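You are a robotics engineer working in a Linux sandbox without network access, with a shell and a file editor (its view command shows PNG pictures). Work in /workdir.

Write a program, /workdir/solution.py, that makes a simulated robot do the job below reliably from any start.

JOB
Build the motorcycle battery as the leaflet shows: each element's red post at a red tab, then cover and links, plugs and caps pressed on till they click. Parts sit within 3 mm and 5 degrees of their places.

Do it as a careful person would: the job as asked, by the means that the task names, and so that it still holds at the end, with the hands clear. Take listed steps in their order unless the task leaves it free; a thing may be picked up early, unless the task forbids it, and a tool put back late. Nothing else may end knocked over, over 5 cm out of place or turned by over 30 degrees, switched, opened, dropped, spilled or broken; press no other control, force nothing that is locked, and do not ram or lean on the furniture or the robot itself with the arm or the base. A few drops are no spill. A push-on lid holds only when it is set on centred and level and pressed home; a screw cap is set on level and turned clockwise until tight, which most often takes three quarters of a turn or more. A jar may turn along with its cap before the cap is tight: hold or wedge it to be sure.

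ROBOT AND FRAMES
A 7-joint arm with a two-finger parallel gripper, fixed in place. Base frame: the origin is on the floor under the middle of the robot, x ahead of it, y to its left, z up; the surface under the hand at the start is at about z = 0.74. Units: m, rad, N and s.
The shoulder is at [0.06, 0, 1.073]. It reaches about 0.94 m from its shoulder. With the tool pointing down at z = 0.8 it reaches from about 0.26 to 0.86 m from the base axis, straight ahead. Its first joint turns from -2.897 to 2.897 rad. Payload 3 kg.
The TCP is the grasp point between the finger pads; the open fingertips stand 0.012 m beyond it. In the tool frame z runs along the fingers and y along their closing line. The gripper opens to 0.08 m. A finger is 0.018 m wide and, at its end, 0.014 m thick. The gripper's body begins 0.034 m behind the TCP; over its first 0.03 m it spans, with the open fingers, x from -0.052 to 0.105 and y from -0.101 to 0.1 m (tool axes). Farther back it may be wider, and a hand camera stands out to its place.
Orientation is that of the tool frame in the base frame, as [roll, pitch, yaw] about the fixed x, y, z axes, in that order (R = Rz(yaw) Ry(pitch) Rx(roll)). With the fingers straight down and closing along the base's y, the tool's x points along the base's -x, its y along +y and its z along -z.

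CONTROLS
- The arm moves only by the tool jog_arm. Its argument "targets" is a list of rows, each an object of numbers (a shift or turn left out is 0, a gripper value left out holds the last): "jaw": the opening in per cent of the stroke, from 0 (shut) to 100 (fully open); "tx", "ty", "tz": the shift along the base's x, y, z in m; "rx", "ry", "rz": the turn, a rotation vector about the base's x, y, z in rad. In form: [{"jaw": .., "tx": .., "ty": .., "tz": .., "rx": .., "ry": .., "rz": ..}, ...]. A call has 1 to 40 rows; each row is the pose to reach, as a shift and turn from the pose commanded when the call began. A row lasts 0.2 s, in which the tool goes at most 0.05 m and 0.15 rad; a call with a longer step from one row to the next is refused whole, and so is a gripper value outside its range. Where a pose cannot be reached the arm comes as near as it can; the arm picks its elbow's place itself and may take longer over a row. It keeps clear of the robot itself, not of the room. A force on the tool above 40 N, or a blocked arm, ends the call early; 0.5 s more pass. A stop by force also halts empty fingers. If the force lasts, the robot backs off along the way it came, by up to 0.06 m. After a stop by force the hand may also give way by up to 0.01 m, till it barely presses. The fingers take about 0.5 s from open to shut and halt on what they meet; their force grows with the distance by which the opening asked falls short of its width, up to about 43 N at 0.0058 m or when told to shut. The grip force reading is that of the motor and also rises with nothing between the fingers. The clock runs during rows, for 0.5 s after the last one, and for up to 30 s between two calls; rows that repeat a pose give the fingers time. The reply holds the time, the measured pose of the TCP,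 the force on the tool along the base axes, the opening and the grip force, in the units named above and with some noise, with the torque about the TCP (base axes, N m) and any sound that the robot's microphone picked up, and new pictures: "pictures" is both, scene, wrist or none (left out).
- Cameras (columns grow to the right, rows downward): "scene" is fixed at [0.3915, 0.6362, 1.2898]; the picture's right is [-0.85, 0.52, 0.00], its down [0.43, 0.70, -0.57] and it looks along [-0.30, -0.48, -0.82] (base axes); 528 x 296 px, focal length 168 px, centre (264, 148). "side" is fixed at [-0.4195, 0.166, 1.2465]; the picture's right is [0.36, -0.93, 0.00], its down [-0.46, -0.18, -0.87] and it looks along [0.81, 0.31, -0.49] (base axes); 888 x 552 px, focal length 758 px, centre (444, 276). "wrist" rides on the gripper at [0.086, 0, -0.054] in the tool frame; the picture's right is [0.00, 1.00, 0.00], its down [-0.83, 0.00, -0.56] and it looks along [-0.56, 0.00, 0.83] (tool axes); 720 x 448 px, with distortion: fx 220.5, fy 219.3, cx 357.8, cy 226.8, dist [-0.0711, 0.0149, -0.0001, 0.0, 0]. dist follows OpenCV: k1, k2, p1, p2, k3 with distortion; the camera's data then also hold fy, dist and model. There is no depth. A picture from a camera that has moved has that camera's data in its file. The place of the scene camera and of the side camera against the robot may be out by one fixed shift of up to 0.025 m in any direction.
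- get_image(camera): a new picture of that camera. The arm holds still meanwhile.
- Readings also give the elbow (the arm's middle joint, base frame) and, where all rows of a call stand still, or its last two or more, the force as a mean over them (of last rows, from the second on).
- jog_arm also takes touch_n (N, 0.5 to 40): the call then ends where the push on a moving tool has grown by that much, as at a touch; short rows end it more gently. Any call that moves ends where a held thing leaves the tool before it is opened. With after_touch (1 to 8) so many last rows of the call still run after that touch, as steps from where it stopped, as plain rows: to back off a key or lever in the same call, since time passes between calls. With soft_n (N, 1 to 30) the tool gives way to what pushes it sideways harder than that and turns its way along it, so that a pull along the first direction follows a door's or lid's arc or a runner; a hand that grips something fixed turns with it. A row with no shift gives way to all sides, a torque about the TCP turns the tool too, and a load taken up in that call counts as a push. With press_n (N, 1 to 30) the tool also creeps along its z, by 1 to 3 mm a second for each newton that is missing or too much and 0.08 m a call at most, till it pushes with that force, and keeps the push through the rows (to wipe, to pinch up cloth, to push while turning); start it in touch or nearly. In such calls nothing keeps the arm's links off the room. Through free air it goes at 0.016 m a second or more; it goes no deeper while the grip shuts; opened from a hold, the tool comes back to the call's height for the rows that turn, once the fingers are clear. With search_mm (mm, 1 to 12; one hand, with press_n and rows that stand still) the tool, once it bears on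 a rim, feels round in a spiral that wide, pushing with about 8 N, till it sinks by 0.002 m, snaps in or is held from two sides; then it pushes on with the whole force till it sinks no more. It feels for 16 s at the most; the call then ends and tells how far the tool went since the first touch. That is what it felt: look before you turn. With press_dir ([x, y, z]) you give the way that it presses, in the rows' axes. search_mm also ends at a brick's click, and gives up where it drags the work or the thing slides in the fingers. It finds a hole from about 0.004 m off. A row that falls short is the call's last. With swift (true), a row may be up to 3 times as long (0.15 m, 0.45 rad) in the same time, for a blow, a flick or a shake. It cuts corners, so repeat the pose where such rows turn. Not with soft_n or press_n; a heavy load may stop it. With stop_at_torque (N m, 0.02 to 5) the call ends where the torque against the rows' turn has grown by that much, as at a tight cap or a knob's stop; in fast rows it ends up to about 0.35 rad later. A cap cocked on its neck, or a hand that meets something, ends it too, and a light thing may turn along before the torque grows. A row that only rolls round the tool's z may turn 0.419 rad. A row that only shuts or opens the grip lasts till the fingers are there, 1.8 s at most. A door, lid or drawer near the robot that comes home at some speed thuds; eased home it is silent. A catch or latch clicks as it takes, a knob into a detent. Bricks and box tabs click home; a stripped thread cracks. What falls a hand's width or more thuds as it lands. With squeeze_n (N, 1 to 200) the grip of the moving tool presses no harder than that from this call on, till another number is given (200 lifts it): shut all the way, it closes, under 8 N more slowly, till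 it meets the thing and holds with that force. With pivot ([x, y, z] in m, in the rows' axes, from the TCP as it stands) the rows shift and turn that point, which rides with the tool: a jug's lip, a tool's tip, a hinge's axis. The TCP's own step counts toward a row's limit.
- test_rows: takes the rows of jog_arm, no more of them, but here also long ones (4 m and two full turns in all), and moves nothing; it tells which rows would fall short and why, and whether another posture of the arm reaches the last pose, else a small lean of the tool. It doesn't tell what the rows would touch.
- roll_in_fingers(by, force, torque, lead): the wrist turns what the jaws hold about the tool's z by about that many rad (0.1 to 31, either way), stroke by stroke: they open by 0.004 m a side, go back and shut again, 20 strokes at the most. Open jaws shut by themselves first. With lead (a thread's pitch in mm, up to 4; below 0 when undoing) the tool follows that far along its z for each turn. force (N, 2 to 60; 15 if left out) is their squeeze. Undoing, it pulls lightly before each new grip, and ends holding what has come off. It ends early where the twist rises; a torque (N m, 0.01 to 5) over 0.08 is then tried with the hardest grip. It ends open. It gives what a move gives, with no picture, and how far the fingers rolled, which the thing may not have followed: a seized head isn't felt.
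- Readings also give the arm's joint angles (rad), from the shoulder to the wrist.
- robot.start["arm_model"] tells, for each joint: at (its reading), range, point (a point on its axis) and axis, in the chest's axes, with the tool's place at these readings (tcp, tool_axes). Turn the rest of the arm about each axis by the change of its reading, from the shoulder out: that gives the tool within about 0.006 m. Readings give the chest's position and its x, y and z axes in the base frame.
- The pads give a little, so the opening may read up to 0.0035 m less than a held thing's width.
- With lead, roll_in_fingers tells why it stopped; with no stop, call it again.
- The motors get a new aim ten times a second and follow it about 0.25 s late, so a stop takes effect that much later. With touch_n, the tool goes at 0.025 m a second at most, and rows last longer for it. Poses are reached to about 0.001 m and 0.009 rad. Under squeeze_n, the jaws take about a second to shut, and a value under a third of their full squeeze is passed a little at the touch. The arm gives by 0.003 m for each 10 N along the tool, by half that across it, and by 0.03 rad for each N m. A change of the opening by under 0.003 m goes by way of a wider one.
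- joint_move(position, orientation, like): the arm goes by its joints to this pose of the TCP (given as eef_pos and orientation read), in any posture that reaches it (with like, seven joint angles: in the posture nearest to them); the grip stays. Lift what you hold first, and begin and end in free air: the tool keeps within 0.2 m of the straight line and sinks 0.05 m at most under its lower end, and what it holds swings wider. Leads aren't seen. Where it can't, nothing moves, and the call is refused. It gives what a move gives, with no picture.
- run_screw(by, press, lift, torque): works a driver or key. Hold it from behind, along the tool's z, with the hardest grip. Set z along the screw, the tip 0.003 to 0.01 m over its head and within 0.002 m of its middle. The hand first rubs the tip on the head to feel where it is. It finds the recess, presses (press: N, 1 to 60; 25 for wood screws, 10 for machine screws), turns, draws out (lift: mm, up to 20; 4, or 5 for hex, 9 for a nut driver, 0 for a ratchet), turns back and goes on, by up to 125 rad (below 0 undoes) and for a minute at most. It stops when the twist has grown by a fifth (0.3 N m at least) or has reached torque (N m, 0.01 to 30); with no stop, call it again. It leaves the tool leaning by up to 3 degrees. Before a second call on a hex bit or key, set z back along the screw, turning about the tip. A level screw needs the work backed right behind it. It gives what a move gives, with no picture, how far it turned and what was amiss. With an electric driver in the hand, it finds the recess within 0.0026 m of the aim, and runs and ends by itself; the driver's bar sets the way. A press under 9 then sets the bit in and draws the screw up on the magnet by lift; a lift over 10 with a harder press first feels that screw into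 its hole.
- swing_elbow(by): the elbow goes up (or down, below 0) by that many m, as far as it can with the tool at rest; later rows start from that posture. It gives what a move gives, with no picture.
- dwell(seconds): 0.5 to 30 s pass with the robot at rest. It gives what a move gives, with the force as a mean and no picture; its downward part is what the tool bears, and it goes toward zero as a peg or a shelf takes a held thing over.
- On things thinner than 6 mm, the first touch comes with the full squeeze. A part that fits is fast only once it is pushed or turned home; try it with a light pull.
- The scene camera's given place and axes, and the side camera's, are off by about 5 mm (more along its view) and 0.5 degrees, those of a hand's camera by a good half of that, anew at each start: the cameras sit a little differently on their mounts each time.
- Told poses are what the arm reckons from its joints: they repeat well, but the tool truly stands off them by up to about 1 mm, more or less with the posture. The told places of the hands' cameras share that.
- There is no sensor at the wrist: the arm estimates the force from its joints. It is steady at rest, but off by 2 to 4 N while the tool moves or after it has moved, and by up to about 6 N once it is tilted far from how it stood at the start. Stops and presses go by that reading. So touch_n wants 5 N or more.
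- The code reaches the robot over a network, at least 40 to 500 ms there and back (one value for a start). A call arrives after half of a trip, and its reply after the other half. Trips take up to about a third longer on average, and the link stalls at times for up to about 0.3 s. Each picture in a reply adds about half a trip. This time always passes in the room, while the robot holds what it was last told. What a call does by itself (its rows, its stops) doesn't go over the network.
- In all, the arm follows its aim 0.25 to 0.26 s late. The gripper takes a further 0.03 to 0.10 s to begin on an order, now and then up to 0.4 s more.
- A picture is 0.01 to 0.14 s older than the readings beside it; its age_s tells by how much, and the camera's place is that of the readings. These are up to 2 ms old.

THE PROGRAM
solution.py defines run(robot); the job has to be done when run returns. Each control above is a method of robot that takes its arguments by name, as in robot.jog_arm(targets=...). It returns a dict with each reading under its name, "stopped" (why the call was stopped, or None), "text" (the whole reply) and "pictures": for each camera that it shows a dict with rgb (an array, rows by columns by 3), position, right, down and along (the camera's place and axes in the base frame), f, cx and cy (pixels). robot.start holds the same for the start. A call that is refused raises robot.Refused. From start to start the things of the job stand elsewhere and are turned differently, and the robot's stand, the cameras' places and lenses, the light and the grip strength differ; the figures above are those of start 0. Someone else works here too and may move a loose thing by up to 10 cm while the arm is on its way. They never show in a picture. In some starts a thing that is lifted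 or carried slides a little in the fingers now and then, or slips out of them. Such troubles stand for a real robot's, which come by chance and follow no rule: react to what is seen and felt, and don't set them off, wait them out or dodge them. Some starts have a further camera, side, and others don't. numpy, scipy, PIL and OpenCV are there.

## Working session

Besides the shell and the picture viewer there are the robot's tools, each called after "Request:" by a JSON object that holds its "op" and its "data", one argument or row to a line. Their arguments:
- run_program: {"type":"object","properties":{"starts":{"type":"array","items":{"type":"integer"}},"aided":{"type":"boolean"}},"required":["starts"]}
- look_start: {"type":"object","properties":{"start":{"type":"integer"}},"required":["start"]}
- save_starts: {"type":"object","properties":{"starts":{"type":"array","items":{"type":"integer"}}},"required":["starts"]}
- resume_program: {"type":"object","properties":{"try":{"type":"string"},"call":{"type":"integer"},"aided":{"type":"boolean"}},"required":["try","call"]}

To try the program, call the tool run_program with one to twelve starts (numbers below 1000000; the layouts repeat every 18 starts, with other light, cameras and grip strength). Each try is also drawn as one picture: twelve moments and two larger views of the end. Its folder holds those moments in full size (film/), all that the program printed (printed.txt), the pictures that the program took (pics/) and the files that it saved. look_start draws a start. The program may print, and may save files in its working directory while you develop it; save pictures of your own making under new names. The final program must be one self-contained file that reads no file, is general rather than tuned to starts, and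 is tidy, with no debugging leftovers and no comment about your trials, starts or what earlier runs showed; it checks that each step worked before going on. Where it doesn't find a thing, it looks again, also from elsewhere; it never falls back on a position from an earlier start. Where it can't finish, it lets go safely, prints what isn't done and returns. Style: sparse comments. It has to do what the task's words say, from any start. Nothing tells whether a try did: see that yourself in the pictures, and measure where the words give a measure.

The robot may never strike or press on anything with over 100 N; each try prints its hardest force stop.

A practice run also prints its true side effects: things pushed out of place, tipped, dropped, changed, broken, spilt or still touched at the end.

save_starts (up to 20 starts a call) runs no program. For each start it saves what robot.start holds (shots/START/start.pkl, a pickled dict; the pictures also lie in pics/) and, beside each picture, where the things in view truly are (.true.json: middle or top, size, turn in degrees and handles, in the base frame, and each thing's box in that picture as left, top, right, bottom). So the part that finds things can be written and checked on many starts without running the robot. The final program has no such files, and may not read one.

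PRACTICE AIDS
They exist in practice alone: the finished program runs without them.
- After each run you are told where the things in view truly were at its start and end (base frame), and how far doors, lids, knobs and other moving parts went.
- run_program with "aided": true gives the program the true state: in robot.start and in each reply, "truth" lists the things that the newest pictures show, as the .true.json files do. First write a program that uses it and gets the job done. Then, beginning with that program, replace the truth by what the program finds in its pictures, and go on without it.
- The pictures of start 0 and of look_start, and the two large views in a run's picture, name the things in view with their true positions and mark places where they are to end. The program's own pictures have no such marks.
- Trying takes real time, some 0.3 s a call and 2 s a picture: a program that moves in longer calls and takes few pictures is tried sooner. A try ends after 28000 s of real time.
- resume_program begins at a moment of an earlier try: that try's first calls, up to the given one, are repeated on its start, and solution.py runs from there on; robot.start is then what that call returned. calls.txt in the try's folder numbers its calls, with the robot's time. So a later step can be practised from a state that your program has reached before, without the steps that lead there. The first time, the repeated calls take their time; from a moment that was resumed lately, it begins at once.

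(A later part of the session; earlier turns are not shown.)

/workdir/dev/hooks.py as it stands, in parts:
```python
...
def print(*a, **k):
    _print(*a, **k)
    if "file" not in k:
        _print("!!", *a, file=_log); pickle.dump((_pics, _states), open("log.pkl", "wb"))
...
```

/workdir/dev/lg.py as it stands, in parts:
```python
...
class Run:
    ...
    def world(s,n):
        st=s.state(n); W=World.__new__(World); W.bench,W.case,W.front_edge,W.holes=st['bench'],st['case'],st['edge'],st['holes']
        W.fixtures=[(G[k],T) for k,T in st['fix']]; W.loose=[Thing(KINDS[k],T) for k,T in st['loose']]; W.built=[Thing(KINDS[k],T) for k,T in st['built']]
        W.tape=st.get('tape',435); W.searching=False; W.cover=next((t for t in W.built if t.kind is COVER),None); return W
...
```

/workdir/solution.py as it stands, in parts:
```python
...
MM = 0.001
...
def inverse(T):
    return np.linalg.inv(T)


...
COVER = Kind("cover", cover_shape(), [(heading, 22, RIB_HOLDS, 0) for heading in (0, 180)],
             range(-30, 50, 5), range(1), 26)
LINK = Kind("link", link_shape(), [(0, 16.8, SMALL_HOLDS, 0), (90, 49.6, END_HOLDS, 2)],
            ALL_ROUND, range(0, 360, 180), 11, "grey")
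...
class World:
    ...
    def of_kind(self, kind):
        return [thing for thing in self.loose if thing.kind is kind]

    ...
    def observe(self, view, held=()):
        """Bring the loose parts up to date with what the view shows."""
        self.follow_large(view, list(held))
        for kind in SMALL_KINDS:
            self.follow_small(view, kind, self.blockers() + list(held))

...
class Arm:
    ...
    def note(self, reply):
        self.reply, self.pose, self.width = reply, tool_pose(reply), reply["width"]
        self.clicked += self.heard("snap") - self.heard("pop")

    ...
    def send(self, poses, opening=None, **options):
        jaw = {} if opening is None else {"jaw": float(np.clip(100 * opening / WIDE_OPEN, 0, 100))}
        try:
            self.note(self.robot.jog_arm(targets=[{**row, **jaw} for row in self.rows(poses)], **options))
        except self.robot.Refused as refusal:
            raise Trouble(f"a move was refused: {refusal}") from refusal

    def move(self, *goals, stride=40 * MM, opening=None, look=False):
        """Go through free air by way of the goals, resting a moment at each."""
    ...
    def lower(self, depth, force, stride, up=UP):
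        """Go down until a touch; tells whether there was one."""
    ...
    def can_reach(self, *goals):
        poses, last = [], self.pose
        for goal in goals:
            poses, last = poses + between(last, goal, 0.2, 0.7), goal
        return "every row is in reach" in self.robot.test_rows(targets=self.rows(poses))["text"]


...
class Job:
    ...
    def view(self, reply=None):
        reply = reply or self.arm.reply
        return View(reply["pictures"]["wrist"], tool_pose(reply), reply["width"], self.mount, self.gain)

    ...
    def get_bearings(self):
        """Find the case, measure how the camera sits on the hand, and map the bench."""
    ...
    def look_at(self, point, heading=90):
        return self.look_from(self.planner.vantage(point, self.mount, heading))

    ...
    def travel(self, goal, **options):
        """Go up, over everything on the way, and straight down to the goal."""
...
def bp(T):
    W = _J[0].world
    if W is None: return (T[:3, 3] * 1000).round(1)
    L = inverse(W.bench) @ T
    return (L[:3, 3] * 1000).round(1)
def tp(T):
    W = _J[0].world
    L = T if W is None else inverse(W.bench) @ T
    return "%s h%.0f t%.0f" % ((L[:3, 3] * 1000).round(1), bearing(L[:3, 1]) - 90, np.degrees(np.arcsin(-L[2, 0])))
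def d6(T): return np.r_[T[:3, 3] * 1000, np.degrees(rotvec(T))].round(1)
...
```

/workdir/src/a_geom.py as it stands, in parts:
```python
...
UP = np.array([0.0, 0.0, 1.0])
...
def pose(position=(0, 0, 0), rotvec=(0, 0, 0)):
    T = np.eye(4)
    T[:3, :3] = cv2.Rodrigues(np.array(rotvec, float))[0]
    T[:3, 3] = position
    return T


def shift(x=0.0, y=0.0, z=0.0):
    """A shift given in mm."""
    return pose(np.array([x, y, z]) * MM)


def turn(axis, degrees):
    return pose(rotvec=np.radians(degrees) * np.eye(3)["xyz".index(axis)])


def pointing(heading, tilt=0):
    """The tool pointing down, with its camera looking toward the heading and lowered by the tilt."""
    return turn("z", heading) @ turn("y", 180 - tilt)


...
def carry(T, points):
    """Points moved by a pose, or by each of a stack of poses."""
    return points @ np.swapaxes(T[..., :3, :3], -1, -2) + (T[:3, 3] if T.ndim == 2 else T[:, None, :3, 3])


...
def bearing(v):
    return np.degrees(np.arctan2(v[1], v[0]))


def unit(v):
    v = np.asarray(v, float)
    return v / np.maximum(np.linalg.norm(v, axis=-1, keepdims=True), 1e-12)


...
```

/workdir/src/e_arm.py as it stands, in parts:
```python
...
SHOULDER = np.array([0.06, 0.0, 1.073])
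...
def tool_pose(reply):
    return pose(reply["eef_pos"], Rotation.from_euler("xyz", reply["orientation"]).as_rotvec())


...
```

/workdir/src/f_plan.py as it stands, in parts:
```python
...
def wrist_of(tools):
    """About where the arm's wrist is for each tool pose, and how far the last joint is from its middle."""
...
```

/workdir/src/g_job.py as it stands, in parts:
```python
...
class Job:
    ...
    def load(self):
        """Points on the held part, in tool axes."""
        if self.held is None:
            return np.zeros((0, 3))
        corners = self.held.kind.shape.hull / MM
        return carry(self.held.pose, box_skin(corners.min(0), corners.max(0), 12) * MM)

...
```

```bash
cd /workdir && cat dev/hooks.py dev/lg.py dev/rep.py build.sh; ls runs | tail -20; python3 -c "
import pickle
s=pickle.load(open('shots/0/start.pkl','rb'))
import pprint
pprint.pprint(s['arm_model'])
print(s['joint angles'], s['elbow'])
"
```

```text
# DEV HOOKS
import re, pickle, time, traceback, io
np.set_printoptions(suppress=True, precision=1, linewidth=200)
_run = run
_log = open("trace.txt", "w", buffering=1) if __name__ != "offline" else None
_n = [0]; _pics = []; _J = [None]; _t0 = time.time()
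def T_(*a): print(*a, file=_log)
def bp(T):
    W = _J[0].world
    if W is None: return (T[:3, 3] * 1000).round(1)
    L = inverse(W.bench) @ T
    return (L[:3, 3] * 1000).round(1)
def tp(T):
    W = _J[0].world
    L = T if W is None else inverse(W.bench) @ T
    return "%s h%.0f t%.0f" % ((L[:3, 3] * 1000).round(1), bearing(L[:3, 1]) - 90, np.degrees(np.arcsin(-L[2, 0])))
def d6(T): return np.r_[T[:3, 3] * 1000, np.degrees(rotvec(T))].round(1)
class Spy:
    def __init__(s, r): s._r = r; s.start = r.start; s.Refused = r.Refused
    def __getattr__(s, name):
        def call(**k):
            l = getattr(s._r, name)(**k); _n[0] += 1
            if name == "test_rows":
                if "every row is in reach" not in l["text"]: T_(_n[0], "test", l["text"][:200].replace("\n", " "))
                return l
            T_(_n[0], "t%.0f/%.0f" % (l["time"], time.time() - _t0), len(k.get("targets", ())), {a: b for a, b in k.items() if a != "targets"} or "", tp(tool_pose(l)), "w%.1f" % (l["width"] * 1000), "F", np.array(l["wrist_force"]), re.sub(r"stopped in row (\d+): the force on the tool changed by as much.*", r"touch\1", l["stopped"] or ""), l.get("heard") or "")
            if l.get("pictures"):
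                l["n"] = _n[0]
                _pics.append({a: ({c: {x: y for x, y in p.items() if x != "rgb"} for c, p in b.items()} if a == "pictures" else b) for a, b in l.items()})
                cv2.imwrite("v%04d.png" % _n[0], np.ascontiguousarray(l["pictures"]["wrist"]["rgb"][..., ::-1]))
            return l
        return call
def wrap(cls, name, after):
    f = getattr(cls, name)
    def g(s, *a, **k):
        t = time.process_time(); r = f(s, *a, **k); after(s, r, a, time.process_time() - t); return r
    setattr(cls, name, g)
_states = {}
def state():
    J = _J[0]; W = J.world
    return dict(mount=J.mount, gain=J.gain, bench=W.bench, case=W.case, edge=W.front_edge, tape=W.tape, holes=W.holes, fix=[({id(CASE): "CASE", id(NEST): "NEST", id(NEXT_STATION): "NEXT_STATION", id(LEAFLET): "LEAFLET", id(STRIP): "STRIP", id(POCKET): "POCKET"}[id(s)], T) for s, T in W.fixtures],
                loose=[(t.kind.name, t.pose) for t in W.loose], built=[(t.kind.name, t.pose) for t in W.built], held=J.held and (J.held.kind.name, J.held.pose))
def _obs(s, r, a, t):
    T_("   saw", [len(s.of_kind(k)) for k in (ELEMENT, COVER, LINK, PLUG, RED_CAP, BLUE_CAP)], "cpu%.1f" % t); _states[_n[0]] = state()
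wrap(World, "observe", _obs)
wrap(Planner, "plan", lambda s, r, a, t: T_("   plan", r[1].kind.name, bp(pose(r[1].middle)), "up%.0f" % r[1].pose[2, 2], "cost%.1f" % r[0].cost, "pick", tp(r[0].pick), "place", tp(r[0].place), r[0].final, "cpu%.1f" % t))
_mg = Job.measure_grip
def _mg2(s, view):
    b = s.held.pose; _states[_n[0]] = state(); _mg(s, view)
    T_("   grip", d6(s.held.pose @ inverse(b)), "sup%.2f" % fit([view], s.held.kind.shape, view.tool @ s.held.pose, (.1, 0, 0, 0, 0, 0), reaches=(1.5,))[1]); _states[_n[0]] = state()
Job.measure_grip = _mg2
wrap(Job, "locate_battery", lambda s, r, a, t: T_("   battery", d6(inverse(s.world.bench) @ (s.world.cover.pose if s.world.cover else s.world.case))))
wrap(Job, "take_aim", lambda s, r, a, t: T_("   aim", tp(r)))
def _seated(s, r, a, t):
    T_("   SEATED" if r else "   NOT SEATED", a[0].name, "sup%.2f" % s.debug[0], d6(s.debug[1])); _states[_n[0]] = state()
wrap(Job, "shows_seated", _seated)
wrap(Job, "get_bearings", lambda s, r, a, t: T_("   mount", d6(inverse(NOMINAL_MOUNT) @ s.mount), "bench", d6(s.world.bench), "edge", s.world.front_edge, s.world.tape, [(d6(T), round(x, 2)) for T, x in getattr(s.world, "debug", [])]))
wrap(Job, "__init__", lambda s, r, a, t: _J.__setitem__(0, s))
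_print = print
def print(*a, **k):
    _print(*a, **k)
    if "file" not in k:
        _print("!!", *a, file=_log); pickle.dump((_pics, _states), open("log.pkl", "wb"))
def run(robot):
    try:
        _run(Spy(robot))
    except Exception:
        print(traceback.format_exc()[-900:])
    finally:
        pickle.dump((_pics, _states), open("log.pkl", "wb")); print("calls", _n[0], "real %.0f s cpu %.0f" % (time.time() - _t0, time.process_time()))
"""load a run of the full program: view(n), world state(n)"""
import sys,time; sys.path.insert(0,'/workdir/dev')
from dv import *
G=globals(); src(G,'a_','b_','c_','d_','e_','f_','g_')
KINDS={k.name:k for k in (ELEMENT,COVER)+SMALL_KINDS}
class Run:
    def __init__(s,name):
        s.d=sorted(glob.glob(f'/workdir/runs/{name}*'),key=len)[0]
        p,s.states=pickle.load(open(s.d+'/log.pkl','rb')); s.pics={l['n']:l for l in p}
    def state(s,n): return s.states[max([k for k in s.states if k<=n] or [min(s.states)])]
    def reply(s,n):
        l=s.pics[n]; l['pictures']['wrist']['rgb']=cv2.imread(s.d+'/v%04d.png'%n)[...,::-1]; return l
    def view(s,n):
        l=s.reply(n); st=s.state(max(n,6)); return View(l['pictures']['wrist'],tool_pose(l),l['width'],st['mount'],st['gain'])
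    def world(s,n):
        st=s.state(n); W=World.__new__(World); W.bench,W.case,W.front_edge,W.holes=st['bench'],st['case'],st['edge'],st['holes']
        W.fixtures=[(G[k],T) for k,T in st['fix']]; W.loose=[Thing(KINDS[k],T) for k,T in st['loose']]; W.built=[Thing(KINDS[k],T) for k,T in st['built']]
        W.tape=st.get('tape',435); W.searching=False; W.cover=next((t for t in W.built if t.kind is COVER),None); return W
    def held(s,n):
        h=s.state(n)['held']; return h and Thing(KINDS[h[0]],h[1])
def draw(v,bodies,col=(255,0,255),im=None):
    im=np.ascontiguousarray(v.rgb.clip(0,255).astype(np.uint8)) if im is None else im
    for s,T in bodies:
        if not len(s.points): continue
        i,_,_=visible_edges(v,s,T,[])
        for p in v.project(carry(T,s.points[i])): cv2.circle(im,tuple((p*16).astype(int).tolist()),6,col,-1,cv2.LINE_AA,4)
    return im
def ov(view,items,size=480,pad=12,box=None,reach=1.5,gamma=1):
    F=[(find_edges(view,s,T,b,reach),T) for s,T,b in items]
    px=np.vstack([view.project(carry(T,f[0])) for f,T in F]); st=np.concatenate([f[3] for f,T in F]); got=np.vstack([f[1] for f,T in F])
    if box is None:
        if not len(px): return np.zeros((size,size,3),np.uint8)
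        lo=np.maximum(px.min(0)-pad,0).astype(int);hi=np.minimum(px.max(0)+pad,view.size).astype(int)
    else: lo,hi=np.array(box[:2]),np.array(box[2:])
    k=size/max(hi-lo)
    im=cv2.resize(255*(view.rgb[lo[1]:hi[1],lo[0]:hi[0]]/255)**gamma,None,fx=k,fy=k,interpolation=cv2.INTER_CUBIC).clip(0,255).astype(np.uint8)
    for p,s,q in zip(px,st,got):
        ok=s>0.3 and np.linalg.norm(p-q)<0.8
        cv2.circle(im,tuple((((p-lo+.5)*k-.5)*16).astype(int).tolist()),20,(0,255,0) if ok else (255,0,255),-1,cv2.LINE_AA,4)
    return im
def d6(T): return np.r_[T[:3, 3] * 1000, np.degrees(rotvec(T))].round(1)
def rep(p,a,b):
    import glob
    p=glob.glob(f'/workdir/src/{p}*.py')[0]
    s=open(p).read(); assert s.count(a)==1,(p,a,s.count(a)); open(p,'w').write(s.replace(a,b))
#!/bin/bash
cd /workdir; cat src/*.py > solution.py; [ "$1" = final ] || cat dev/hooks.py >> solution.py; python3 -m py_compile solution.py; wc -l solution.py
008_start13
008_start14
008_start16
008_start2
008_start4
008_start6
008_start8
009_start0
010_start1
010_start2
010_start3
010_start4
010_start5
010_start6
011_start1
011_start12
011_start2
011_start3
011_start4
011_start6
{'at': [1.25489, -0.32271, 0.01885, 2.41379, 0.00698, 1.05051, 1.26938],
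 'axis': [[0.0, 0.0, 1.0],
          [-0.9505, 0.3106, 0.0],
          [-0.0985, -0.3014, 0.9484],
          [-0.9559, 0.2936, -0.006],
          [0.2576, 0.8285, -0.4972],
          [-0.9549, 0.2969, 0.0001],
          [-0.0001, -0.0001, -1.0]],
 'point': [[0.06, 0.0, 0.0],
           [0.06, 0.0, 0.0],
           [0.0289, -0.0952, 0.2997],
           [0.0517, -0.0204, 0.3258],
           [0.1622, 0.3371, 0.2065],
           [0.1622, 0.3371, 0.2065],
           [0.1884, 0.4211, 0.0995]],
 'range': [[-2.86234, 2.86234],
           [-1.72788, 1.72788],
           [-2.86234, 2.86234],
           [0.10472, 3.03687],
           [-2.86234, 2.86234],
           [-0.57596, 3.12414],
           [-3.64774, 2.07694]],
 'slides': [False, False, False, False, False, False, False],
 'tcp': [0.1883, 0.4211, -0.0005],
 'tool_axes': [[-1.0, 0.0, 0.0001],
               [0.0, 1.0, -0.0001],
               [-0.0001, -0.0001, -1.0]]}
[1.255, -0.323, 0.019, 2.414, 0.007, 1.051, 1.269] [0.052, -0.0199, 1.3992]
```

```bash
cd /workdir && cat > dev/kin.py <<'EOF'
exec(open('/workdir/dev/lg.py').read())
import pickle
M=pickle.load(open('/workdir/shots/0/start.pkl','rb'))['arm_model']
def fk(q):
    T=pose((0,0,1.073)); out=[]
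    for a,p,q0,qq in zip(M['axis'],M['point'],M['at'],q):
        out.append((carry(T,np.array(p)),T[:3,:3]@np.array(a)))
        T=T@pose(p)@pose(rotvec=unit(a)*(qq-q0))@pose(-np.array(p))
    return out,carry(T,np.array(M['tcp']))
if __name__=='__main__':
  import glob
  rows=[]
  for d in sorted(glob.glob('/workdir/runs/01[01]_*')):
    p,_=pickle.load(open(d+'/log.pkl','rb'))
    for l in p:
        J,tcp=fk(l['joint angles'])
        W=J[4][0]; E=J[3][0]; u=unit(W-SHOULDER); e=(E-SHOULDER)-u*((E-SHOULDER)@u); v=unit(UP-u*u[2]); h=np.cross(u,v)
        w=wrist_of(tool_pose(l)[None])[0][0]
        rows.append([np.linalg.norm(W-SHOULDER),np.degrees(np.arctan2(e@h,e@v)),np.linalg.norm(w-W)*1000,np.linalg.norm(tcp-l['eef_pos'])*1000,np.degrees(l['joint angles'][4]),np.degrees(np.arccos(-tool_pose(l)[2,2]))])
  rows=np.array(rows); np.set_printoptions(suppress=True,precision=2)
  print(np.percentile(rows,[0,1,10,50,90,99,100],axis=0))
  print(rows[rows[:,0]>0.66][::3])
EOF
python3 dev/kin.py; ls runs/011_start6 | head -30; grep -n "cover" runs/011_start6/trace.txt | head
```

```text
[[   0.27  -28.34    0.05    0.09 -161.29    0.02]
 [   0.3   -19.13    0.58    0.13  -54.72    0.02]
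 [   0.41   -5.63    1.15    0.27  -24.65    0.12]
 [   0.52    3.69    7.85    0.62   -6.99    1.25]
 [   0.66   18.57   22.89    1.02    5.67   24.84]
 [   0.7    34.22   44.67    1.48   24.92   39.99]
 [   0.7    59.18  166.86    1.66   37.99   50.13]]
[[  0.68   6.88  10.11   1.15 -23.78  15.41]
 [  0.67  -9.59   8.69   0.6   13.98   4.98]
 [  0.67  15.31  13.15   0.62 -22.     5.21]
 [  0.68  15.15  16.25   1.03 -33.4   15.18]
 [  0.68   5.66   0.26   0.93   5.67  15.19]
 [  0.66  -0.79   1.36   0.48  -6.7   15.3 ]
 [  0.68  10.29   7.53   0.31 -11.8    0.21]
 [  0.7    9.33   5.17   1.02 -14.9    4.99]
 [  0.68   2.19   2.42   0.79   8.02  14.9 ]
 [  0.67 -16.23  14.97   1.17  22.17   5.39]
 [  0.7   -9.02   7.63   1.3  -37.47  40.11]
 [  0.68  18.92  14.18   0.64 -20.23   5.1 ]
 [  0.7  -13.16   5.59   0.58 -32.31  39.94]
 [  0.68  16.68  12.18   0.7  -17.3    5.1 ]]
calls.txt
film
film.png
log.pkl
pics
printed.txt
solution.py
trace.txt
v0001.png
v0003.png
v0004.png
v0005.png
v0006.png
v0008.png
v0010.png
v0012.png
v0014.png
v0016.png
v0019.png
v0023.png
v0030.png
v0036.png
v0039.png
v0047.png
v0052.png
v0055.png
v0063.png
v0068.png
v0071.png
v0081.png
147:   plan cover [282.1  97.5  13. ] up1 cost18.9 pick [216.8 106.6  31. ] h-8 t40 place [-65.8  -0.2 129.9] h0 t40 True cpu0.5
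150:   plan cover [282.9  96.9  13. ] up1 cost18.9 pick [217.6 106.4  31. ] h-8 t40 place [-65.8  -0.2 129.9] h0 t40 True cpu0.3
152:!! cover: the arm stopped short: stopped in row 7: the arm was blocked (forearm on something outside); the commanded pose is now the measured one
156:   plan cover [282.   97.6  13. ] up1 cost19.1 pick [216.6 106.9  31. ] h-8 t40 place [-65.8  -0.2 129.9] h0 t40 True cpu0.2
159:   plan cover [283.1  97.   13. ] up1 cost18.9 pick [217.8 106.4  31. ] h-8 t40 place [-65.8  -0.2 129.9] h0 t40 True cpu0.2
161:!! cover: the arm stopped short: stopped in row 7: the arm was blocked (forearm on something outside); the commanded pose is now the measured one
165:   plan cover [282.4  97.6  13. ] up1 cost19.1 pick [217.1 106.9  31. ] h-8 t40 place [-65.8  -0.2 129.9] h0 t40 True cpu0.2
168:   plan cover [282.6  96.9  13. ] up1 cost18.9 pick [217.3 106.3  31. ] h-8 t40 place [-65.8  -0.2 129.9] h0 t40 True cpu0.2
170:!! cover: the arm stopped short: stopped in row 7: the arm was blocked (forearm on something outside); the commanded pose is now the measured one
174:   plan cover [282.   97.6  13. ] up1 cost19.1 pick [216.7 106.9  31. ] h-8 t40 place [-65.8  -0.2 129.9] h0 t40 True cpu0.2
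```

View /workdir/runs/011_start6/film.png

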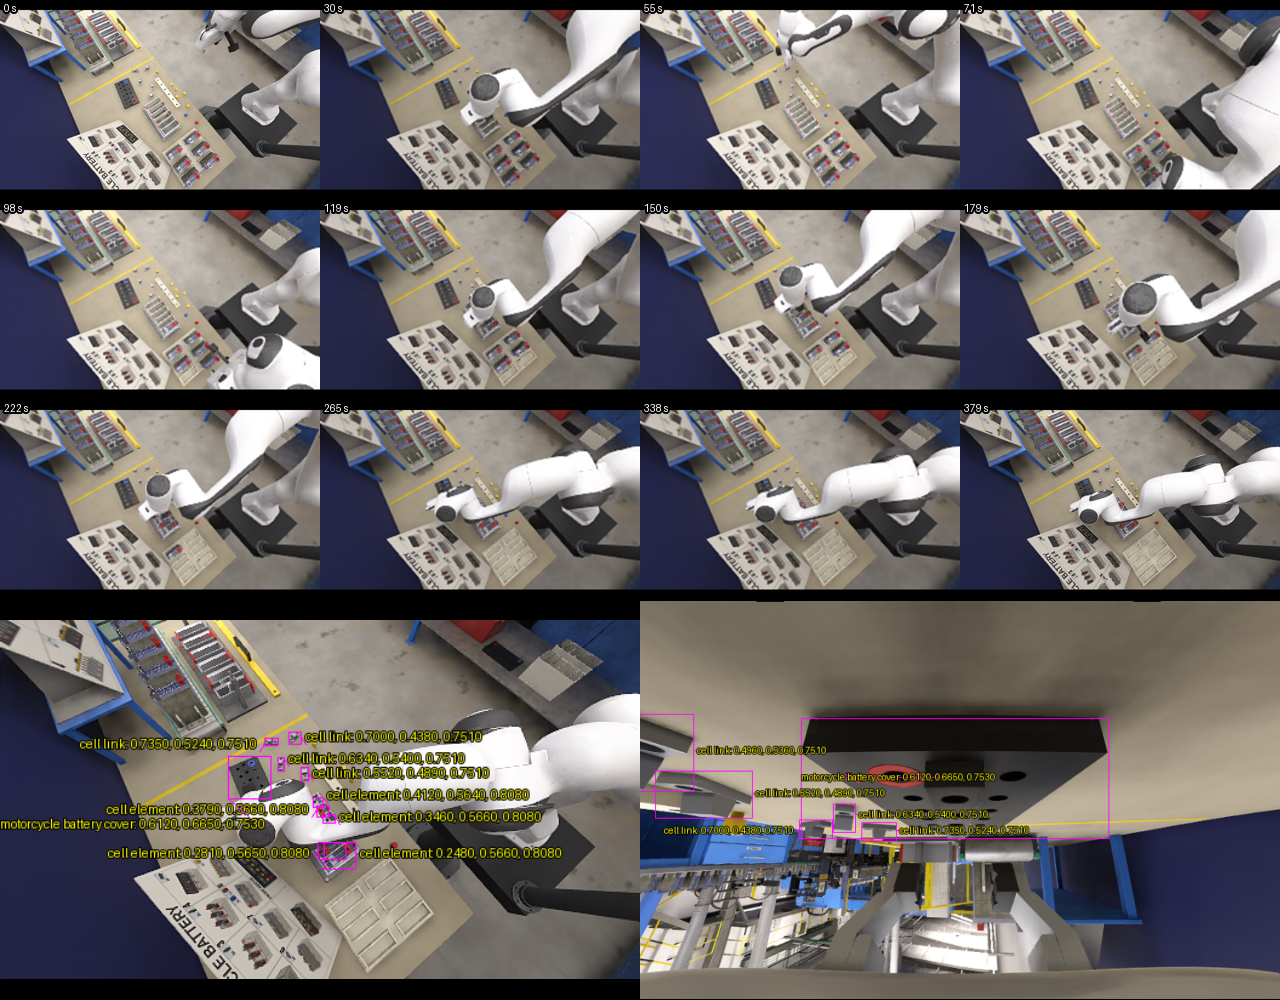

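```bash
cd /workdir; ls runs/011_start6/film; grep -i "cover" all_truth.txt | head -20
```

```text
00_0s.png
01_30s.png
02_55s.png
03_71s.png
04_98s.png
05_119s.png
06_150s.png
07_179s.png
08_222s.png
09_265s.png
10_338s.png
11_379s.png
   motorcycle battery cover [0.604, 0.588, 0.753] [0.209, 0.109, 0.026] 4.0 0 [0.74, 0.766] {}
   motorcycle battery cover [0.822, 0.06, 0.753] [0.209, 0.109, 0.026] -51.0 0 [0.74, 0.766] {}
   motorcycle battery cover [0.849, 0.041, 0.753] [0.209, 0.109, 0.026] -66.0 0 [0.74, 0.766] {}
   motorcycle battery cover [0.579, 0.663, 0.753] [0.209, 0.109, 0.026] 2.0 0 [0.74, 0.766] {}
   motorcycle battery cover [0.919, 0.135, 0.753] [0.209, 0.109, 0.026] -45.0 0 [0.74, 0.766] {}
   motorcycle battery cover [0.601, 0.594, 0.753] [0.209, 0.109, 0.026] 3.0 0 [0.74, 0.766] {}
   motorcycle battery cover [0.612, 0.665, 0.753] [0.209, 0.109, 0.026] -8.0 0 [0.74, 0.766] {}
   motorcycle battery cover [0.905, 0.067, 0.753] [0.209, 0.109, 0.026] -31.0 0 [0.74, 0.766] {}
   motorcycle battery cover [0.909, 0.125, 0.753] [0.209, 0.109, 0.026] -78.0 0 [0.74, 0.766] {}
   motorcycle battery cover [0.644, 0.635, 0.753] [0.209, 0.109, 0.026] 3.0 0 [0.74, 0.766] {}
   motorcycle battery cover [0.605, 0.645, 0.753] [0.209, 0.109, 0.026] 0.0 0 [0.74, 0.766] {}
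   motorcycle battery cover [0.655, 0.657, 0.753] [0.209, 0.109, 0.026] 6.0 0 [0.74, 0.766] {}
   motorcycle battery cover [0.583, 0.695, 0.753] [0.209, 0.109, 0.026] 1.0 0 [0.74, 0.766] {}
   motorcycle battery cover [0.885, 0.05, 0.753] [0.209, 0.109, 0.026] -59.0 0 [0.74, 0.766] {}
   motorcycle battery cover [0.631, 0.62, 0.753] [0.209, 0.109, 0.026] -15.0 0 [0.74, 0.766] {}
   motorcycle battery cover [0.879, 0.096, 0.753] [0.209, 0.109, 0.026] -43.0 0 [0.74, 0.766] {}
   motorcycle battery cover [0.884, 0.288, 0.753] [0.209, 0.109, 0.026] -22.0 0 [0.74, 0.766] {}
   motorcycle battery cover [0.615, 0.645, 0.753] [0.209, 0.109, 0.026] 14.0 0 [0.74, 0.766] {}
```

```bash
cd /workdir && grep -h -A4 "plan cover" runs/009*/trace.txt runs/01[01]_start[1235]/trace.txt | grep "plan cover" | uniq | cut -c1-170 | awk 'NR%2==0'; for d in runs/009_start0 runs/011_start[123] runs/010_start5; do awk '/plan cover/{f=1} f&&/grip/{print; exit}' $d/trace.txt; done
cat > dev/reach.py <<'EOF'
__name__='x'
exec(open('/workdir/dev/kin.py').read())
import re
L1,L2=np.hypot(.316,.0825),np.hypot(.384,.0825)
def arm_of(tools,swivel=0):
    x,y,z,tcp=np.moveaxis(tools[:,:3],-1,0)
    flange=tcp-.2064*z
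    f=unit(unit((flange-SHOULDER)*[1,1,0])-.3*UP)
    for _ in range(4):
        off=unit(f-z*np.sum(f*z,1,keepdims=True)); W=flange-.088*off
        d=np.linalg.norm(W-SHOULDER,axis=1,keepdims=True); u=(W-SHOULDER)/d; v=unit(UP-u*u[:,2:]); h=np.cross(u,v)
        v=v*np.cos(np.radians(swivel))+h*np.sin(np.radians(swivel))
        a=np.arccos(np.clip((L2**2+d*d-L1**2)/(2*L2*d),-1,1))-np.arctan2(.0825,.384)
        f=u*np.cos(a)-v*np.sin(a)
    return W,f,unit(np.cross(f,z)),d[:,0]
rows=[]
for d in sorted(glob.glob('/workdir/runs/01[01]_*')):
    p,_=pickle.load(open(d+'/log.pkl','rb'))
    for l in p:
        J,tcp=fk(l['joint angles']); W,f,s,dd=arm_of(tool_pose(l)[None])
        rows.append([dd[0],np.linalg.norm(W[0]-J[4][0])*1000,np.degrees(np.arccos(f[0]@J[4][1])),np.degrees(np.arccos(s[0]@J[5][1])),(dd[0]-np.linalg.norm(J[4][0]-SHOULDER))*1000])
rows=np.array(rows); np.set_printoptions(suppress=True,precision=2)
print(np.percentile(rows[rows[:,0]>.6],[0,1,10,50,90,99,100],axis=0))
covers=[(eval(m[0]),float(m[1])) for m in re.findall(r'cover (\[.*?\]) \[.*?\] (\S+)',open('all_truth.txt').read())]
for i,(c,yaw) in enumerate(covers):
    C=pose((c[0],c[1],.74))@turn('z',yaw); out=[]
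    for x in (-90,-80,-66,-45):
        ts=np.arange(-10,55,2.5); d=arm_of(np.array([C@shift(x,0,30)@pointing(0,t) for t in ts]))[3]
        out.append('%d:%s(%.3f)'%(x,ts[d<.714][0] if (d<.714).any() else None,d.min()))
    print(i,'r%.3f rel%.0f'%(np.hypot(c[0]-.06,c[1]),bearing(C[:3,3]-SHOULDER)-yaw),*out)
EOF
python3 dev/reach.py
```

```text
   plan cover [273.2  73.9  13. ] up1 cost6.6 pick [273.2  73.9  29.5] h4 t10 place [  0.    0.8 128.5] h0 t10 True cpu0.2
   plan cover [257.7 109.8  13. ] up1 cost4.0 pick [192.  116.3  28. ] h-6 t0 place [-66.4   0.1 127.2] h0 t0 True cpu0.3
   plan cover [257.7 109.1  13. ] up1 cost3.5 pick [192.  115.6  28. ] h-186 t0 place [-66.4   0.2 127.1] h-180 t0 True cpu0.2
   plan cover [292.  112.5  13. ] up1 cost4.4 pick [230.3 135.9  28. ] h-201 t0 place [-66.4  -0.4 127. ] h-180 t0 True cpu0.2
   plan cover [247.9  99.6  13. ] up1 cost8.8 pick [181.9  97.7  29.5] h-178 t-5 place [-66.2   0.4 128.7] h-180 t-5 True cpu0.2
   grip [ 0.   0.1 -0.6  0.1  0.3  0.4] sup0.73
   grip [-0.8  0.1 -0.  -0.   0.4  0.3] sup0.68
   grip [-0.7 -0.   0.4  0.2  0.2 -0.1] sup0.68
   grip [-0.5 -0.   0.   0.1  0.1  0.1] sup0.72
[[  0.6    0.38  21.16   0.25 -11.77]
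 [  0.6    0.64  21.26   0.36 -10.06]
 [  0.61   2.35  23.15   1.6   -2.46]
 [  0.66   8.38  24.16   5.74  -0.53]
 [  0.68  18.93  24.51  12.12   0.04]
 [  0.7   27.51  25.85  18.08   0.32]
 [  0.7   30.67  26.57  20.     0.33]]
0 r0.801 rel43 -90:-10.0(0.598) -80:-10.0(0.603) -66:-10.0(0.610) -45:-10.0(0.622)
1 r0.764 rel56 -90:-10.0(0.600) -80:-10.0(0.603) -66:-10.0(0.608) -45:-10.0(0.615)
2 r0.790 rel69 -90:-10.0(0.667) -80:-10.0(0.669) -66:-10.0(0.671) -45:-10.0(0.674)
3 r0.842 rel50 -90:-2.5(0.652) -80:0.0(0.657) -66:5.0(0.663) -45:10.0(0.672)
4 r0.870 rel54 -90:17.5(0.690) -80:20.0(0.694) -66:27.5(0.699) -45:40.0(0.708)
5 r0.803 rel45 -90:-10.0(0.603) -80:-10.0(0.608) -66:-10.0(0.615) -45:-7.5(0.627)
6 r0.864 rel58 -90:22.5(0.700) -80:25.0(0.703) -66:32.5(0.708) -45:None(0.715)
7 r0.848 rel36 -90:-5.0(0.622) -80:-2.5(0.628) -66:0.0(0.638) -45:7.5(0.652)
8 r0.858 rel86 -90:None(0.775) -80:None(0.775) -66:None(0.775) -45:None(0.775)
9 r0.863 rel44 -90:2.5(0.655) -80:7.5(0.661) -66:12.5(0.668) -45:20.0(0.680)
10 r0.844 rel50 -90:-2.5(0.654) -80:0.0(0.658) -66:5.0(0.665) -45:12.5(0.674)
11 r0.886 rel42 -90:12.5(0.670) -80:17.5(0.676) -66:22.5(0.684) -45:32.5(0.697)
12 r0.870 rel52 -90:15.0(0.684) -80:17.5(0.688) -66:25.0(0.694) -45:35.0(0.703)
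13 r0.827 rel62 -90:-2.5(0.680) -80:0.0(0.682) -66:2.5(0.685) -45:10.0(0.691)
14 r0.843 rel62 -90:10.0(0.695) -80:12.5(0.697) -66:17.5(0.700) -45:27.5(0.706)
15 r0.825 rel50 -90:-10.0(0.636) -80:-7.5(0.640) -66:-5.0(0.646) -45:2.5(0.656)
16 r0.873 rel41 -90:7.5(0.657) -80:10.0(0.662) -66:15.0(0.671) -45:22.5(0.683)
17 r0.851 rel35 -90:-5.0(0.624) -80:-2.5(0.631) -66:2.5(0.640) -45:7.5(0.654)
```

```bash
cd /workdir && ./build.sh && cat >> solution.py <<'EOF'

def _run(robot):
    job=Job(robot); job.get_bearings(); W=job.world; arm=job.arm
    job.look_at(carry(W.bench,np.array([.24,.05,0])))
    c=W.of_kind(COVER)[0]; C=c.pose
    print("cover",d6(inverse(W.bench)@C), [bp(t.pose) for t in W.of_kind(LINK)])
    side=np.sign((SHOULDER-C[:3,3])@C[:3,1])
    for rep in range(2):
        C=W.of_kind(COVER)[0].pose
        best=None
        for x in (0,-30,30,-55,55):
          for tilt in (10,15,20,25):
            T=C@shift(x,side*42,15+12*np.cos(np.radians(tilt))+9*np.sin(np.radians(tilt)))@pointing(-side*90,tilt)
            if best is None and arm.can_reach(shift(z=30)@T,T): best=T
        T=best; print(tp(T))
        job.travel(shift(z=30)@T,opening=60)
        arm.lower(36*MM,(6,14)[rep],1.5*MM)
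        arm.note(robot.dwell(seconds=0.5))
        way=unit((SHOULDER-T[:3,3])*[1,1,0])
        arm.send([pose(way*k*2*MM)@arm.pose for k in range(1,11)])
        arm.send([pose(way*k*2*MM)@arm.pose for k in range(1,4)])
        arm.move(shift(z=60)@arm.pose,opening=80,look=True); W.observe(job.view())
        print("cover",d6(inverse(W.bench)@W.of_kind(COVER)[0].pose))
EOF
```

```text
1609 solution.py
```

Request:
{"op": "run_program", "data": {
  "starts": [8]
}}

```text
start 8: the program ran to its end; ended at 66 s after 24 calls; force stops 0; side effects: none; picture: runs/012_start8/film.png
truly, at the start (base frame, m): cell element middle [0.304, 0.389, 0.801], turned -45.0 degrees; cell element middle [0.354, 0.339, 0.801], turned -45.0 degrees; cell element middle [0.403, 0.29, 0.801], turned -45.0 degrees; cell element middle [0.396, 0.481, 0.801], turned -45.0 degrees; cell element middle [0.445, 0.431, 0.801], turned -45.0 degrees; cell element middle [0.495, 0.382, 0.801], turned -45.0 degrees; motorcycle battery cover middle [0.909, 0.125, 0.753], turned -78.0 degrees; cell link middle [0.702, 0.082, 0.751], turned -83.0 degrees; cell link middle [0.776, 0.06, 0.751], turned -27.0 degrees; cell link middle [0.741, -0.009, 0.751], turned 32.0 degrees; cell link middle [0.771, -0.156, 0.751], turned -112.0 degrees; cell link middle [0.872, -0.057, 0.751], turned 148.0 degrees; push-in vent plug middle [0.542, 0.13, 0.753], turned 32.0 degrees; push-in vent plug middle [0.474, 0.051, 0.753], turned -60.0 degrees; push-in vent plug middle [0.677, 0.034, 0.753], turned -141.0 degrees; push-in vent plug middle [0.525, -0.001, 0.753], turned 24.0 degrees
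truly, at the end (base frame, m): cell element middle [0.304, 0.389, 0.801], turned -45.0 degrees; cell element middle [0.354, 0.339, 0.801], turned -45.0 degrees; cell element middle [0.403, 0.29, 0.801], turned -45.0 degrees; cell element middle [0.396, 0.481, 0.801], turned -45.0 degrees; cell element middle [0.445, 0.431, 0.801], turned -45.0 degrees; cell element middle [0.495, 0.382, 0.801], turned -45.0 degrees; motorcycle battery cover middle [0.887, 0.121, 0.753], turned -78.0 degrees; cell link middle [0.702, 0.082, 0.751], turned -83.0 degrees; cell link middle [0.776, 0.06, 0.751], turned -27.0 degrees; cell link middle [0.741, -0.009, 0.751], turned 32.0 degrees; cell link middle [0.771, -0.156, 0.751], turned -112.0 degrees; cell link middle [0.872, -0.057, 0.751], turned 148.0 degrees; push-in vent plug middle [0.542, 0.13, 0.753], turned 32.0 degrees; push-in vent plug middle [0.474, 0.051, 0.753], turned -60.0 degrees; push-in vent plug middle [0.677, 0.034, 0.753], turned -141.0 degrees; push-in vent plug middle [0.525, -0.001, 0.753], turned 24.0 degrees
cover [274.9 166.5   0.    0.    0.  -32.8] [array([250.5, -46.8,   0. ]), array([158.8, -10.1,   0. ]), array([376.8,  13.8,   0. ]), array([226.2,  27.1,   0. ])]
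[252.1 131.2  28.4] h57 t10
cover [274.7 168.1   1.   -0.    0.  -32.9]
[251.9 132.8  29.4] h57 t10
cover [261.4 148.6   0.    0.    0.  -32.8]
calls 24 real 65 s cpu 14
```

```bash
cd /workdir && tail -22 runs/012_start8/trace.txt
```

```text
!! cover [274.9 166.5   0.    0.    0.  -32.8] [array([250.5, -46.8,   0. ]), array([158.8, -10.1,   0. ]), array([376.8,  13.8,   0. ]), array([226.2,  27.1,   0. ])]
!! [252.1 131.2  28.4] h57 t10
10 t33/34 2  [239.7  14.  155. ] h-270 t-5 w79.9 F [-0.3 -0.7 -1.2]  
11 t37/36 14  [251.7 131.6  58.2] h57 t10 w59.9 F [-1.8  0.2 -0.1]  
12 t42/39 25 {'touch_n': 6} [252.1 132.4  28.5] h57 t10 w59.9 F [-2.4 -1.9 -1.3] touch24 
13 t43/41 0 {'seconds': 0.5} [252.  131.5  28.4] h57 t10 w59.9 F [-0.6 -1.  -2.2]  
14 t46/42 10  [239.9 116.1  28.3] h57 t10 w59.9 F [-1.6  0.  -1.1]  
15 t47/43 3  [236.  111.1  27.6] h57 t10 w59.9 F [ 0.1 -0.1 -0.4]  
16 t49/48 4 {'pictures': 'wrist'} [236.6 110.3  88.5] h57 t10 w79.9 F [-1.7 -1.  -2. ]  
   saw [5, 1, 4, 6, 1, 1] cpu1.0
!! cover [274.7 168.1   1.   -0.    0.  -32.9]
!! [251.9 132.8  29.4] h57 t10
18 t52/50 4  [236.5 110.9 153. ] h57 t10 w79.9 F [-2.4  0.  -1.1]  
19 t54/51 8  [252.  132.9  59.1] h57 t10 w59.9 F [-0.8 -0.2 -0.9]  
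20 t60/55 25 {'touch_n': 14} [252.6 133.4  28.5] h57 t10 w59.9 F [-1.4 -1.2  6.4]  
21 t61/56 0 {'seconds': 0.5} [252.4 133.2  28.5] h57 t10 w59.9 F [-5.4 -1.9 10.2]  
22 t63/60 10  [241.3 118.5  28.3] h57 t10 w59.9 F [ 1.4 -1.6  6.9]  
23 t65/61 3  [237.2 113.7  28.5] h57 t10 w59.9 F [ 0.1 -0.7  6.9]  
24 t66/64 4 {'pictures': 'wrist'} [236.4 111.8  83.6] h57 t10 w79.9 F [ 0.5 -1.6 -1.7]  
   saw [5, 1, 4, 6, 1, 1] cpu1.1
!! cover [261.4 148.6   0.    0.    0.  -32.8]
!! calls 24 real 65 s cpu 14
```

View /workdir/runs/012_start8/film.png

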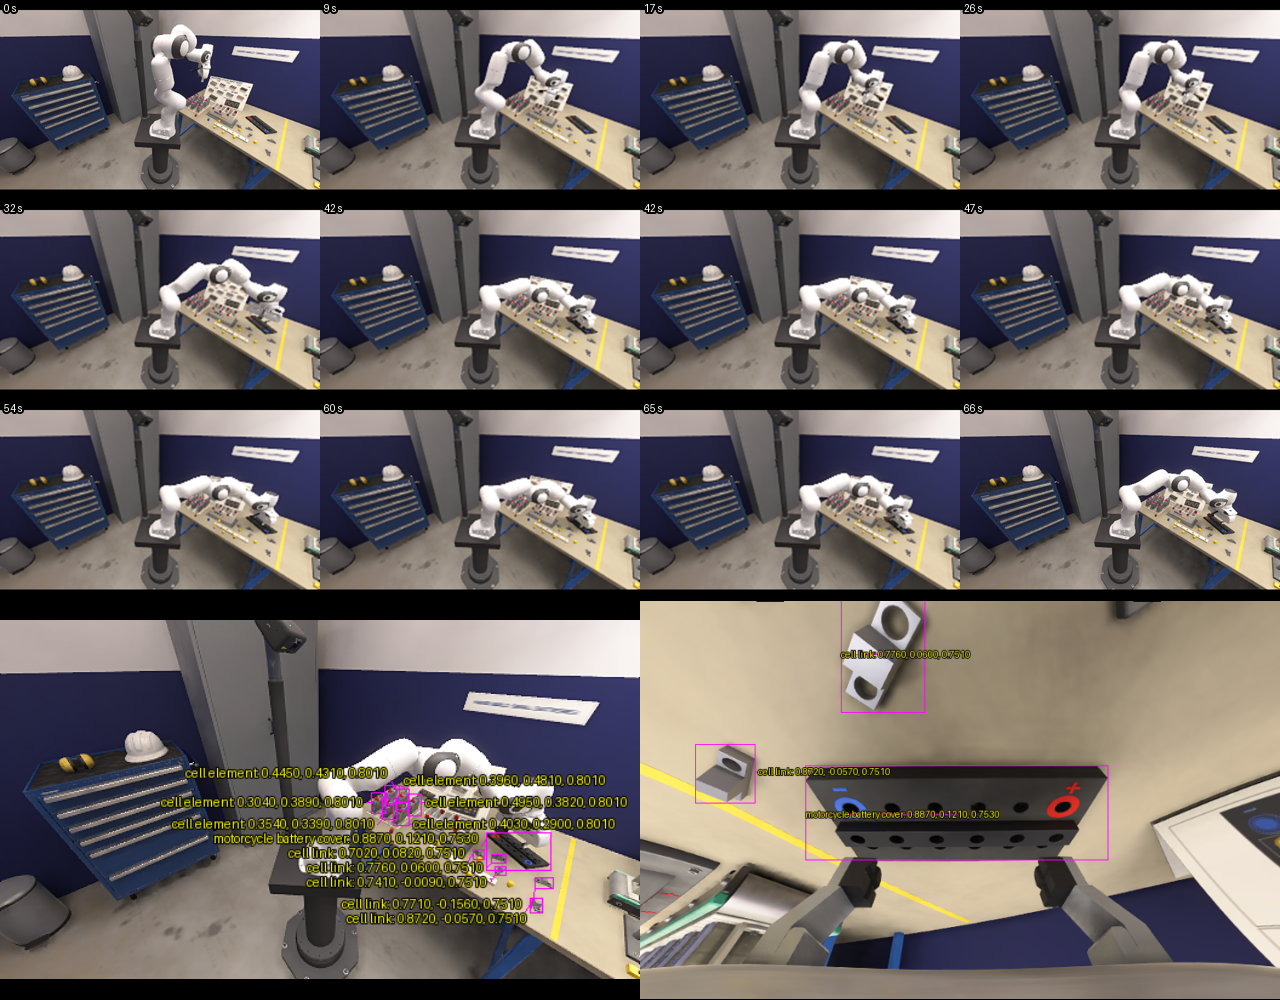

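```bash
cd /workdir && sed -i 's/-np.arctan2(.0825,.384)/+np.arctan2(.0825,.384)/' dev/reach.py && cat > /tmp/r2.py <<'EOF'
s=open('/workdir/dev/reach.py').read()
exec(s[:s.index('covers=')])
print(np.percentile(rows,[0,1,10,50,90,99,100],axis=0))
for d in sorted(glob.glob('/workdir/runs/01[01]_*')):
    p,_=pickle.load(open(d+'/log.pkl','rb'))
    for l in p:
        q=np.degrees(l['joint angles']); T=tool_pose(l); W,f,s,dd=arm_of(T[None]); J,_=fk(l['joint angles'])
        if np.linalg.norm(W[0]-J[4][0])>.04: print(d[-10:],l['n'],q.round(),'d%.2f'%dd[0],'bend%.0f'%np.degrees(np.arccos(f[0]@T[:3,2])),'err%.0f'%(1000*np.linalg.norm(W[0]-J[4][0])))
R=Run('011_start6'); W=R.world(124)
J,tcp=fk([1.117,1.133,-0.133,0.967,-0.698,0.894,1.616]); print(tcp)
w,f,s=J[4][0],J[4][1],J[5][1]
posts=np.vstack([carry(t.pose,np.array([[0,-26,113],[0,26,113]])*MM) for t in W.built])
for a,b in ((0,0),(0,.045),(0,.085),(.05,.09),(.1,.085),(.15,.07),(.2,.03)):
    c=w-f*a+s*b; print(a,b,carry(inverse(W.bench),c)*1000,np.linalg.norm(posts-c,axis=1).min())
EOF
python3 /tmp/r2.py
```

```text
[[ 0.6   0.72  0.27  0.23 -3.97]
 [ 0.6   0.73  0.28  0.24 -3.8 ]
 [ 0.61  1.42  0.76  0.79 -1.52]
 [ 0.65  6.46  4.19  4.14 -0.22]
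 [ 0.68 16.28  9.81 10.44  0.95]
 [ 0.7  28.97 14.87 18.7   2.04]
 [ 0.7  36.62 18.05 24.38  2.22]]
[[  0.27   0.05   0.27   0.23 -26.07]
 [  0.3    0.59   0.28   0.23 -13.81]
 [  0.41   1.14   0.46   0.53  -3.21]
 [  0.52   7.56   3.72   4.89  -0.44]
 [  0.66  23.12  11.81  15.19   0.25]
 [  0.7   45.7   25.07  27.87   2.04]
 [  0.7  173.82  42.24 160.32  14.27]]
011_start1 347 [-39.  20.  37. 143. -17.  15. -30.] d0.39 bend16 err47
011_start1 373 [-100.   66.   63.  136. -160.   21.   85.] d0.40 bend31 err144
011_start1 383 [ -98.   65.   55.  134. -105.   -1.   10.] d0.40 bend39 err174
011_start1 393 [-50.  34.  66. 121. -35.  54.  61.] d0.48 bend46 err41
011_start2 365 [-37.  21.  34. 141.  -1.  12. -50.] d0.41 bend16 err48
011_start2 391 [ -98.   64.   63.  135. -161.   20.   88.] d0.41 bend31 err140
011_start2 401 [-83.  45.  68. 130. -61.  49. -24.] d0.43 bend28 err60
011_start2 409 [-51.  33.  67. 123. -40.  50.  45.] d0.47 bend41 err41
[0.55 0.67 0.85]
0 0 [ 75.97  36.23 272.41] 0.14811043191789355
0 0.045 [ 41.66  39.13 243.44] 0.11917894661040843
0 0.085 [ 11.16  41.71 217.69] 0.09412991114185444
0.05 0.09 [-16.74   5.99 239.38] 0.11655019573909849
0.1 0.085 [-37.02 -30.37 267.52] 0.14313272312884043
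0.15 0.07 [-49.67 -67.37 302.09] 0.1819514858030196
0.2 0.03 [ -43.27 -105.99  352.76] 0.24159486390419804
```

```bash
cd /workdir && cat > /tmp/r3.py <<'EOF'
__name__='x'
exec(open('/workdir/dev/kin.py').read())
L=[l for d in sorted(glob.glob('/workdir/runs/01[012]_*')) for l in pickle.load(open(d+'/log.pkl','rb'))[0]]
T=np.array([tool_pose(l) for l in L]); J=[fk(l['joint angles'])[0] for l in L]
W=np.array([j[4][0] for j in J]); S=np.array([j[5][1] for j in J]); d=np.linalg.norm(W-SHOULDER,axis=1)
x,y,z,tcp=np.moveaxis(T[:,:3],-1,0); fl=tcp-.2064*z
m=(d>.6)&(z[:,2]>-.985); print(m.sum())
np.set_printoptions(suppress=True,precision=1)
for k in (0,.3,.5,.7,1):
    f=unit(unit((fl-SHOULDER)*[1,1,0])-k*UP); o=unit(f-z*np.sum(f*z,1,keepdims=True)); w=fl-.088*o; s=np.cross(o,z)
    print(k,np.percentile(np.linalg.norm(w-W,axis=1)[m]*1000,[50,90,100]),np.percentile((np.linalg.norm(w-SHOULDER,axis=1)-d)[m]*1000,[0,10,50,90,100]),np.percentile(((w+.085*s)-(W+.085*S))[m,2]*1000,[0,10,50,90,100]))
EOF
python3 /tmp/r3.py
```

```text
63
0 [10.2 23.9 51.7] [-13.   -2.5  -0.8  -0.    0.3] [-42.8 -14.4  -2.7   2.7   3.6]
0.3 [ 7.8 16.5 35.8] [-12.6  -2.3  -0.7   0.1   0.4] [-30.6  -7.2  -1.4   4.    5.3]
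0.5 [ 6.8 15.9 28.1] [-10.7  -2.   -0.2   1.1   2. ] [-22.4  -5.3   0.5   4.7   6.7]
0.7 [ 7.6 18.4 32.2] [-7.8 -1.4  0.1  4.8  6.3] [-14.6  -3.6   1.1   9.2  12.5]
1 [ 8.6 32.2 38.1] [-2.4 -0.8  0.4 12.  14.7] [-4.1 -2.1  2.6 20.2 25.5]
```

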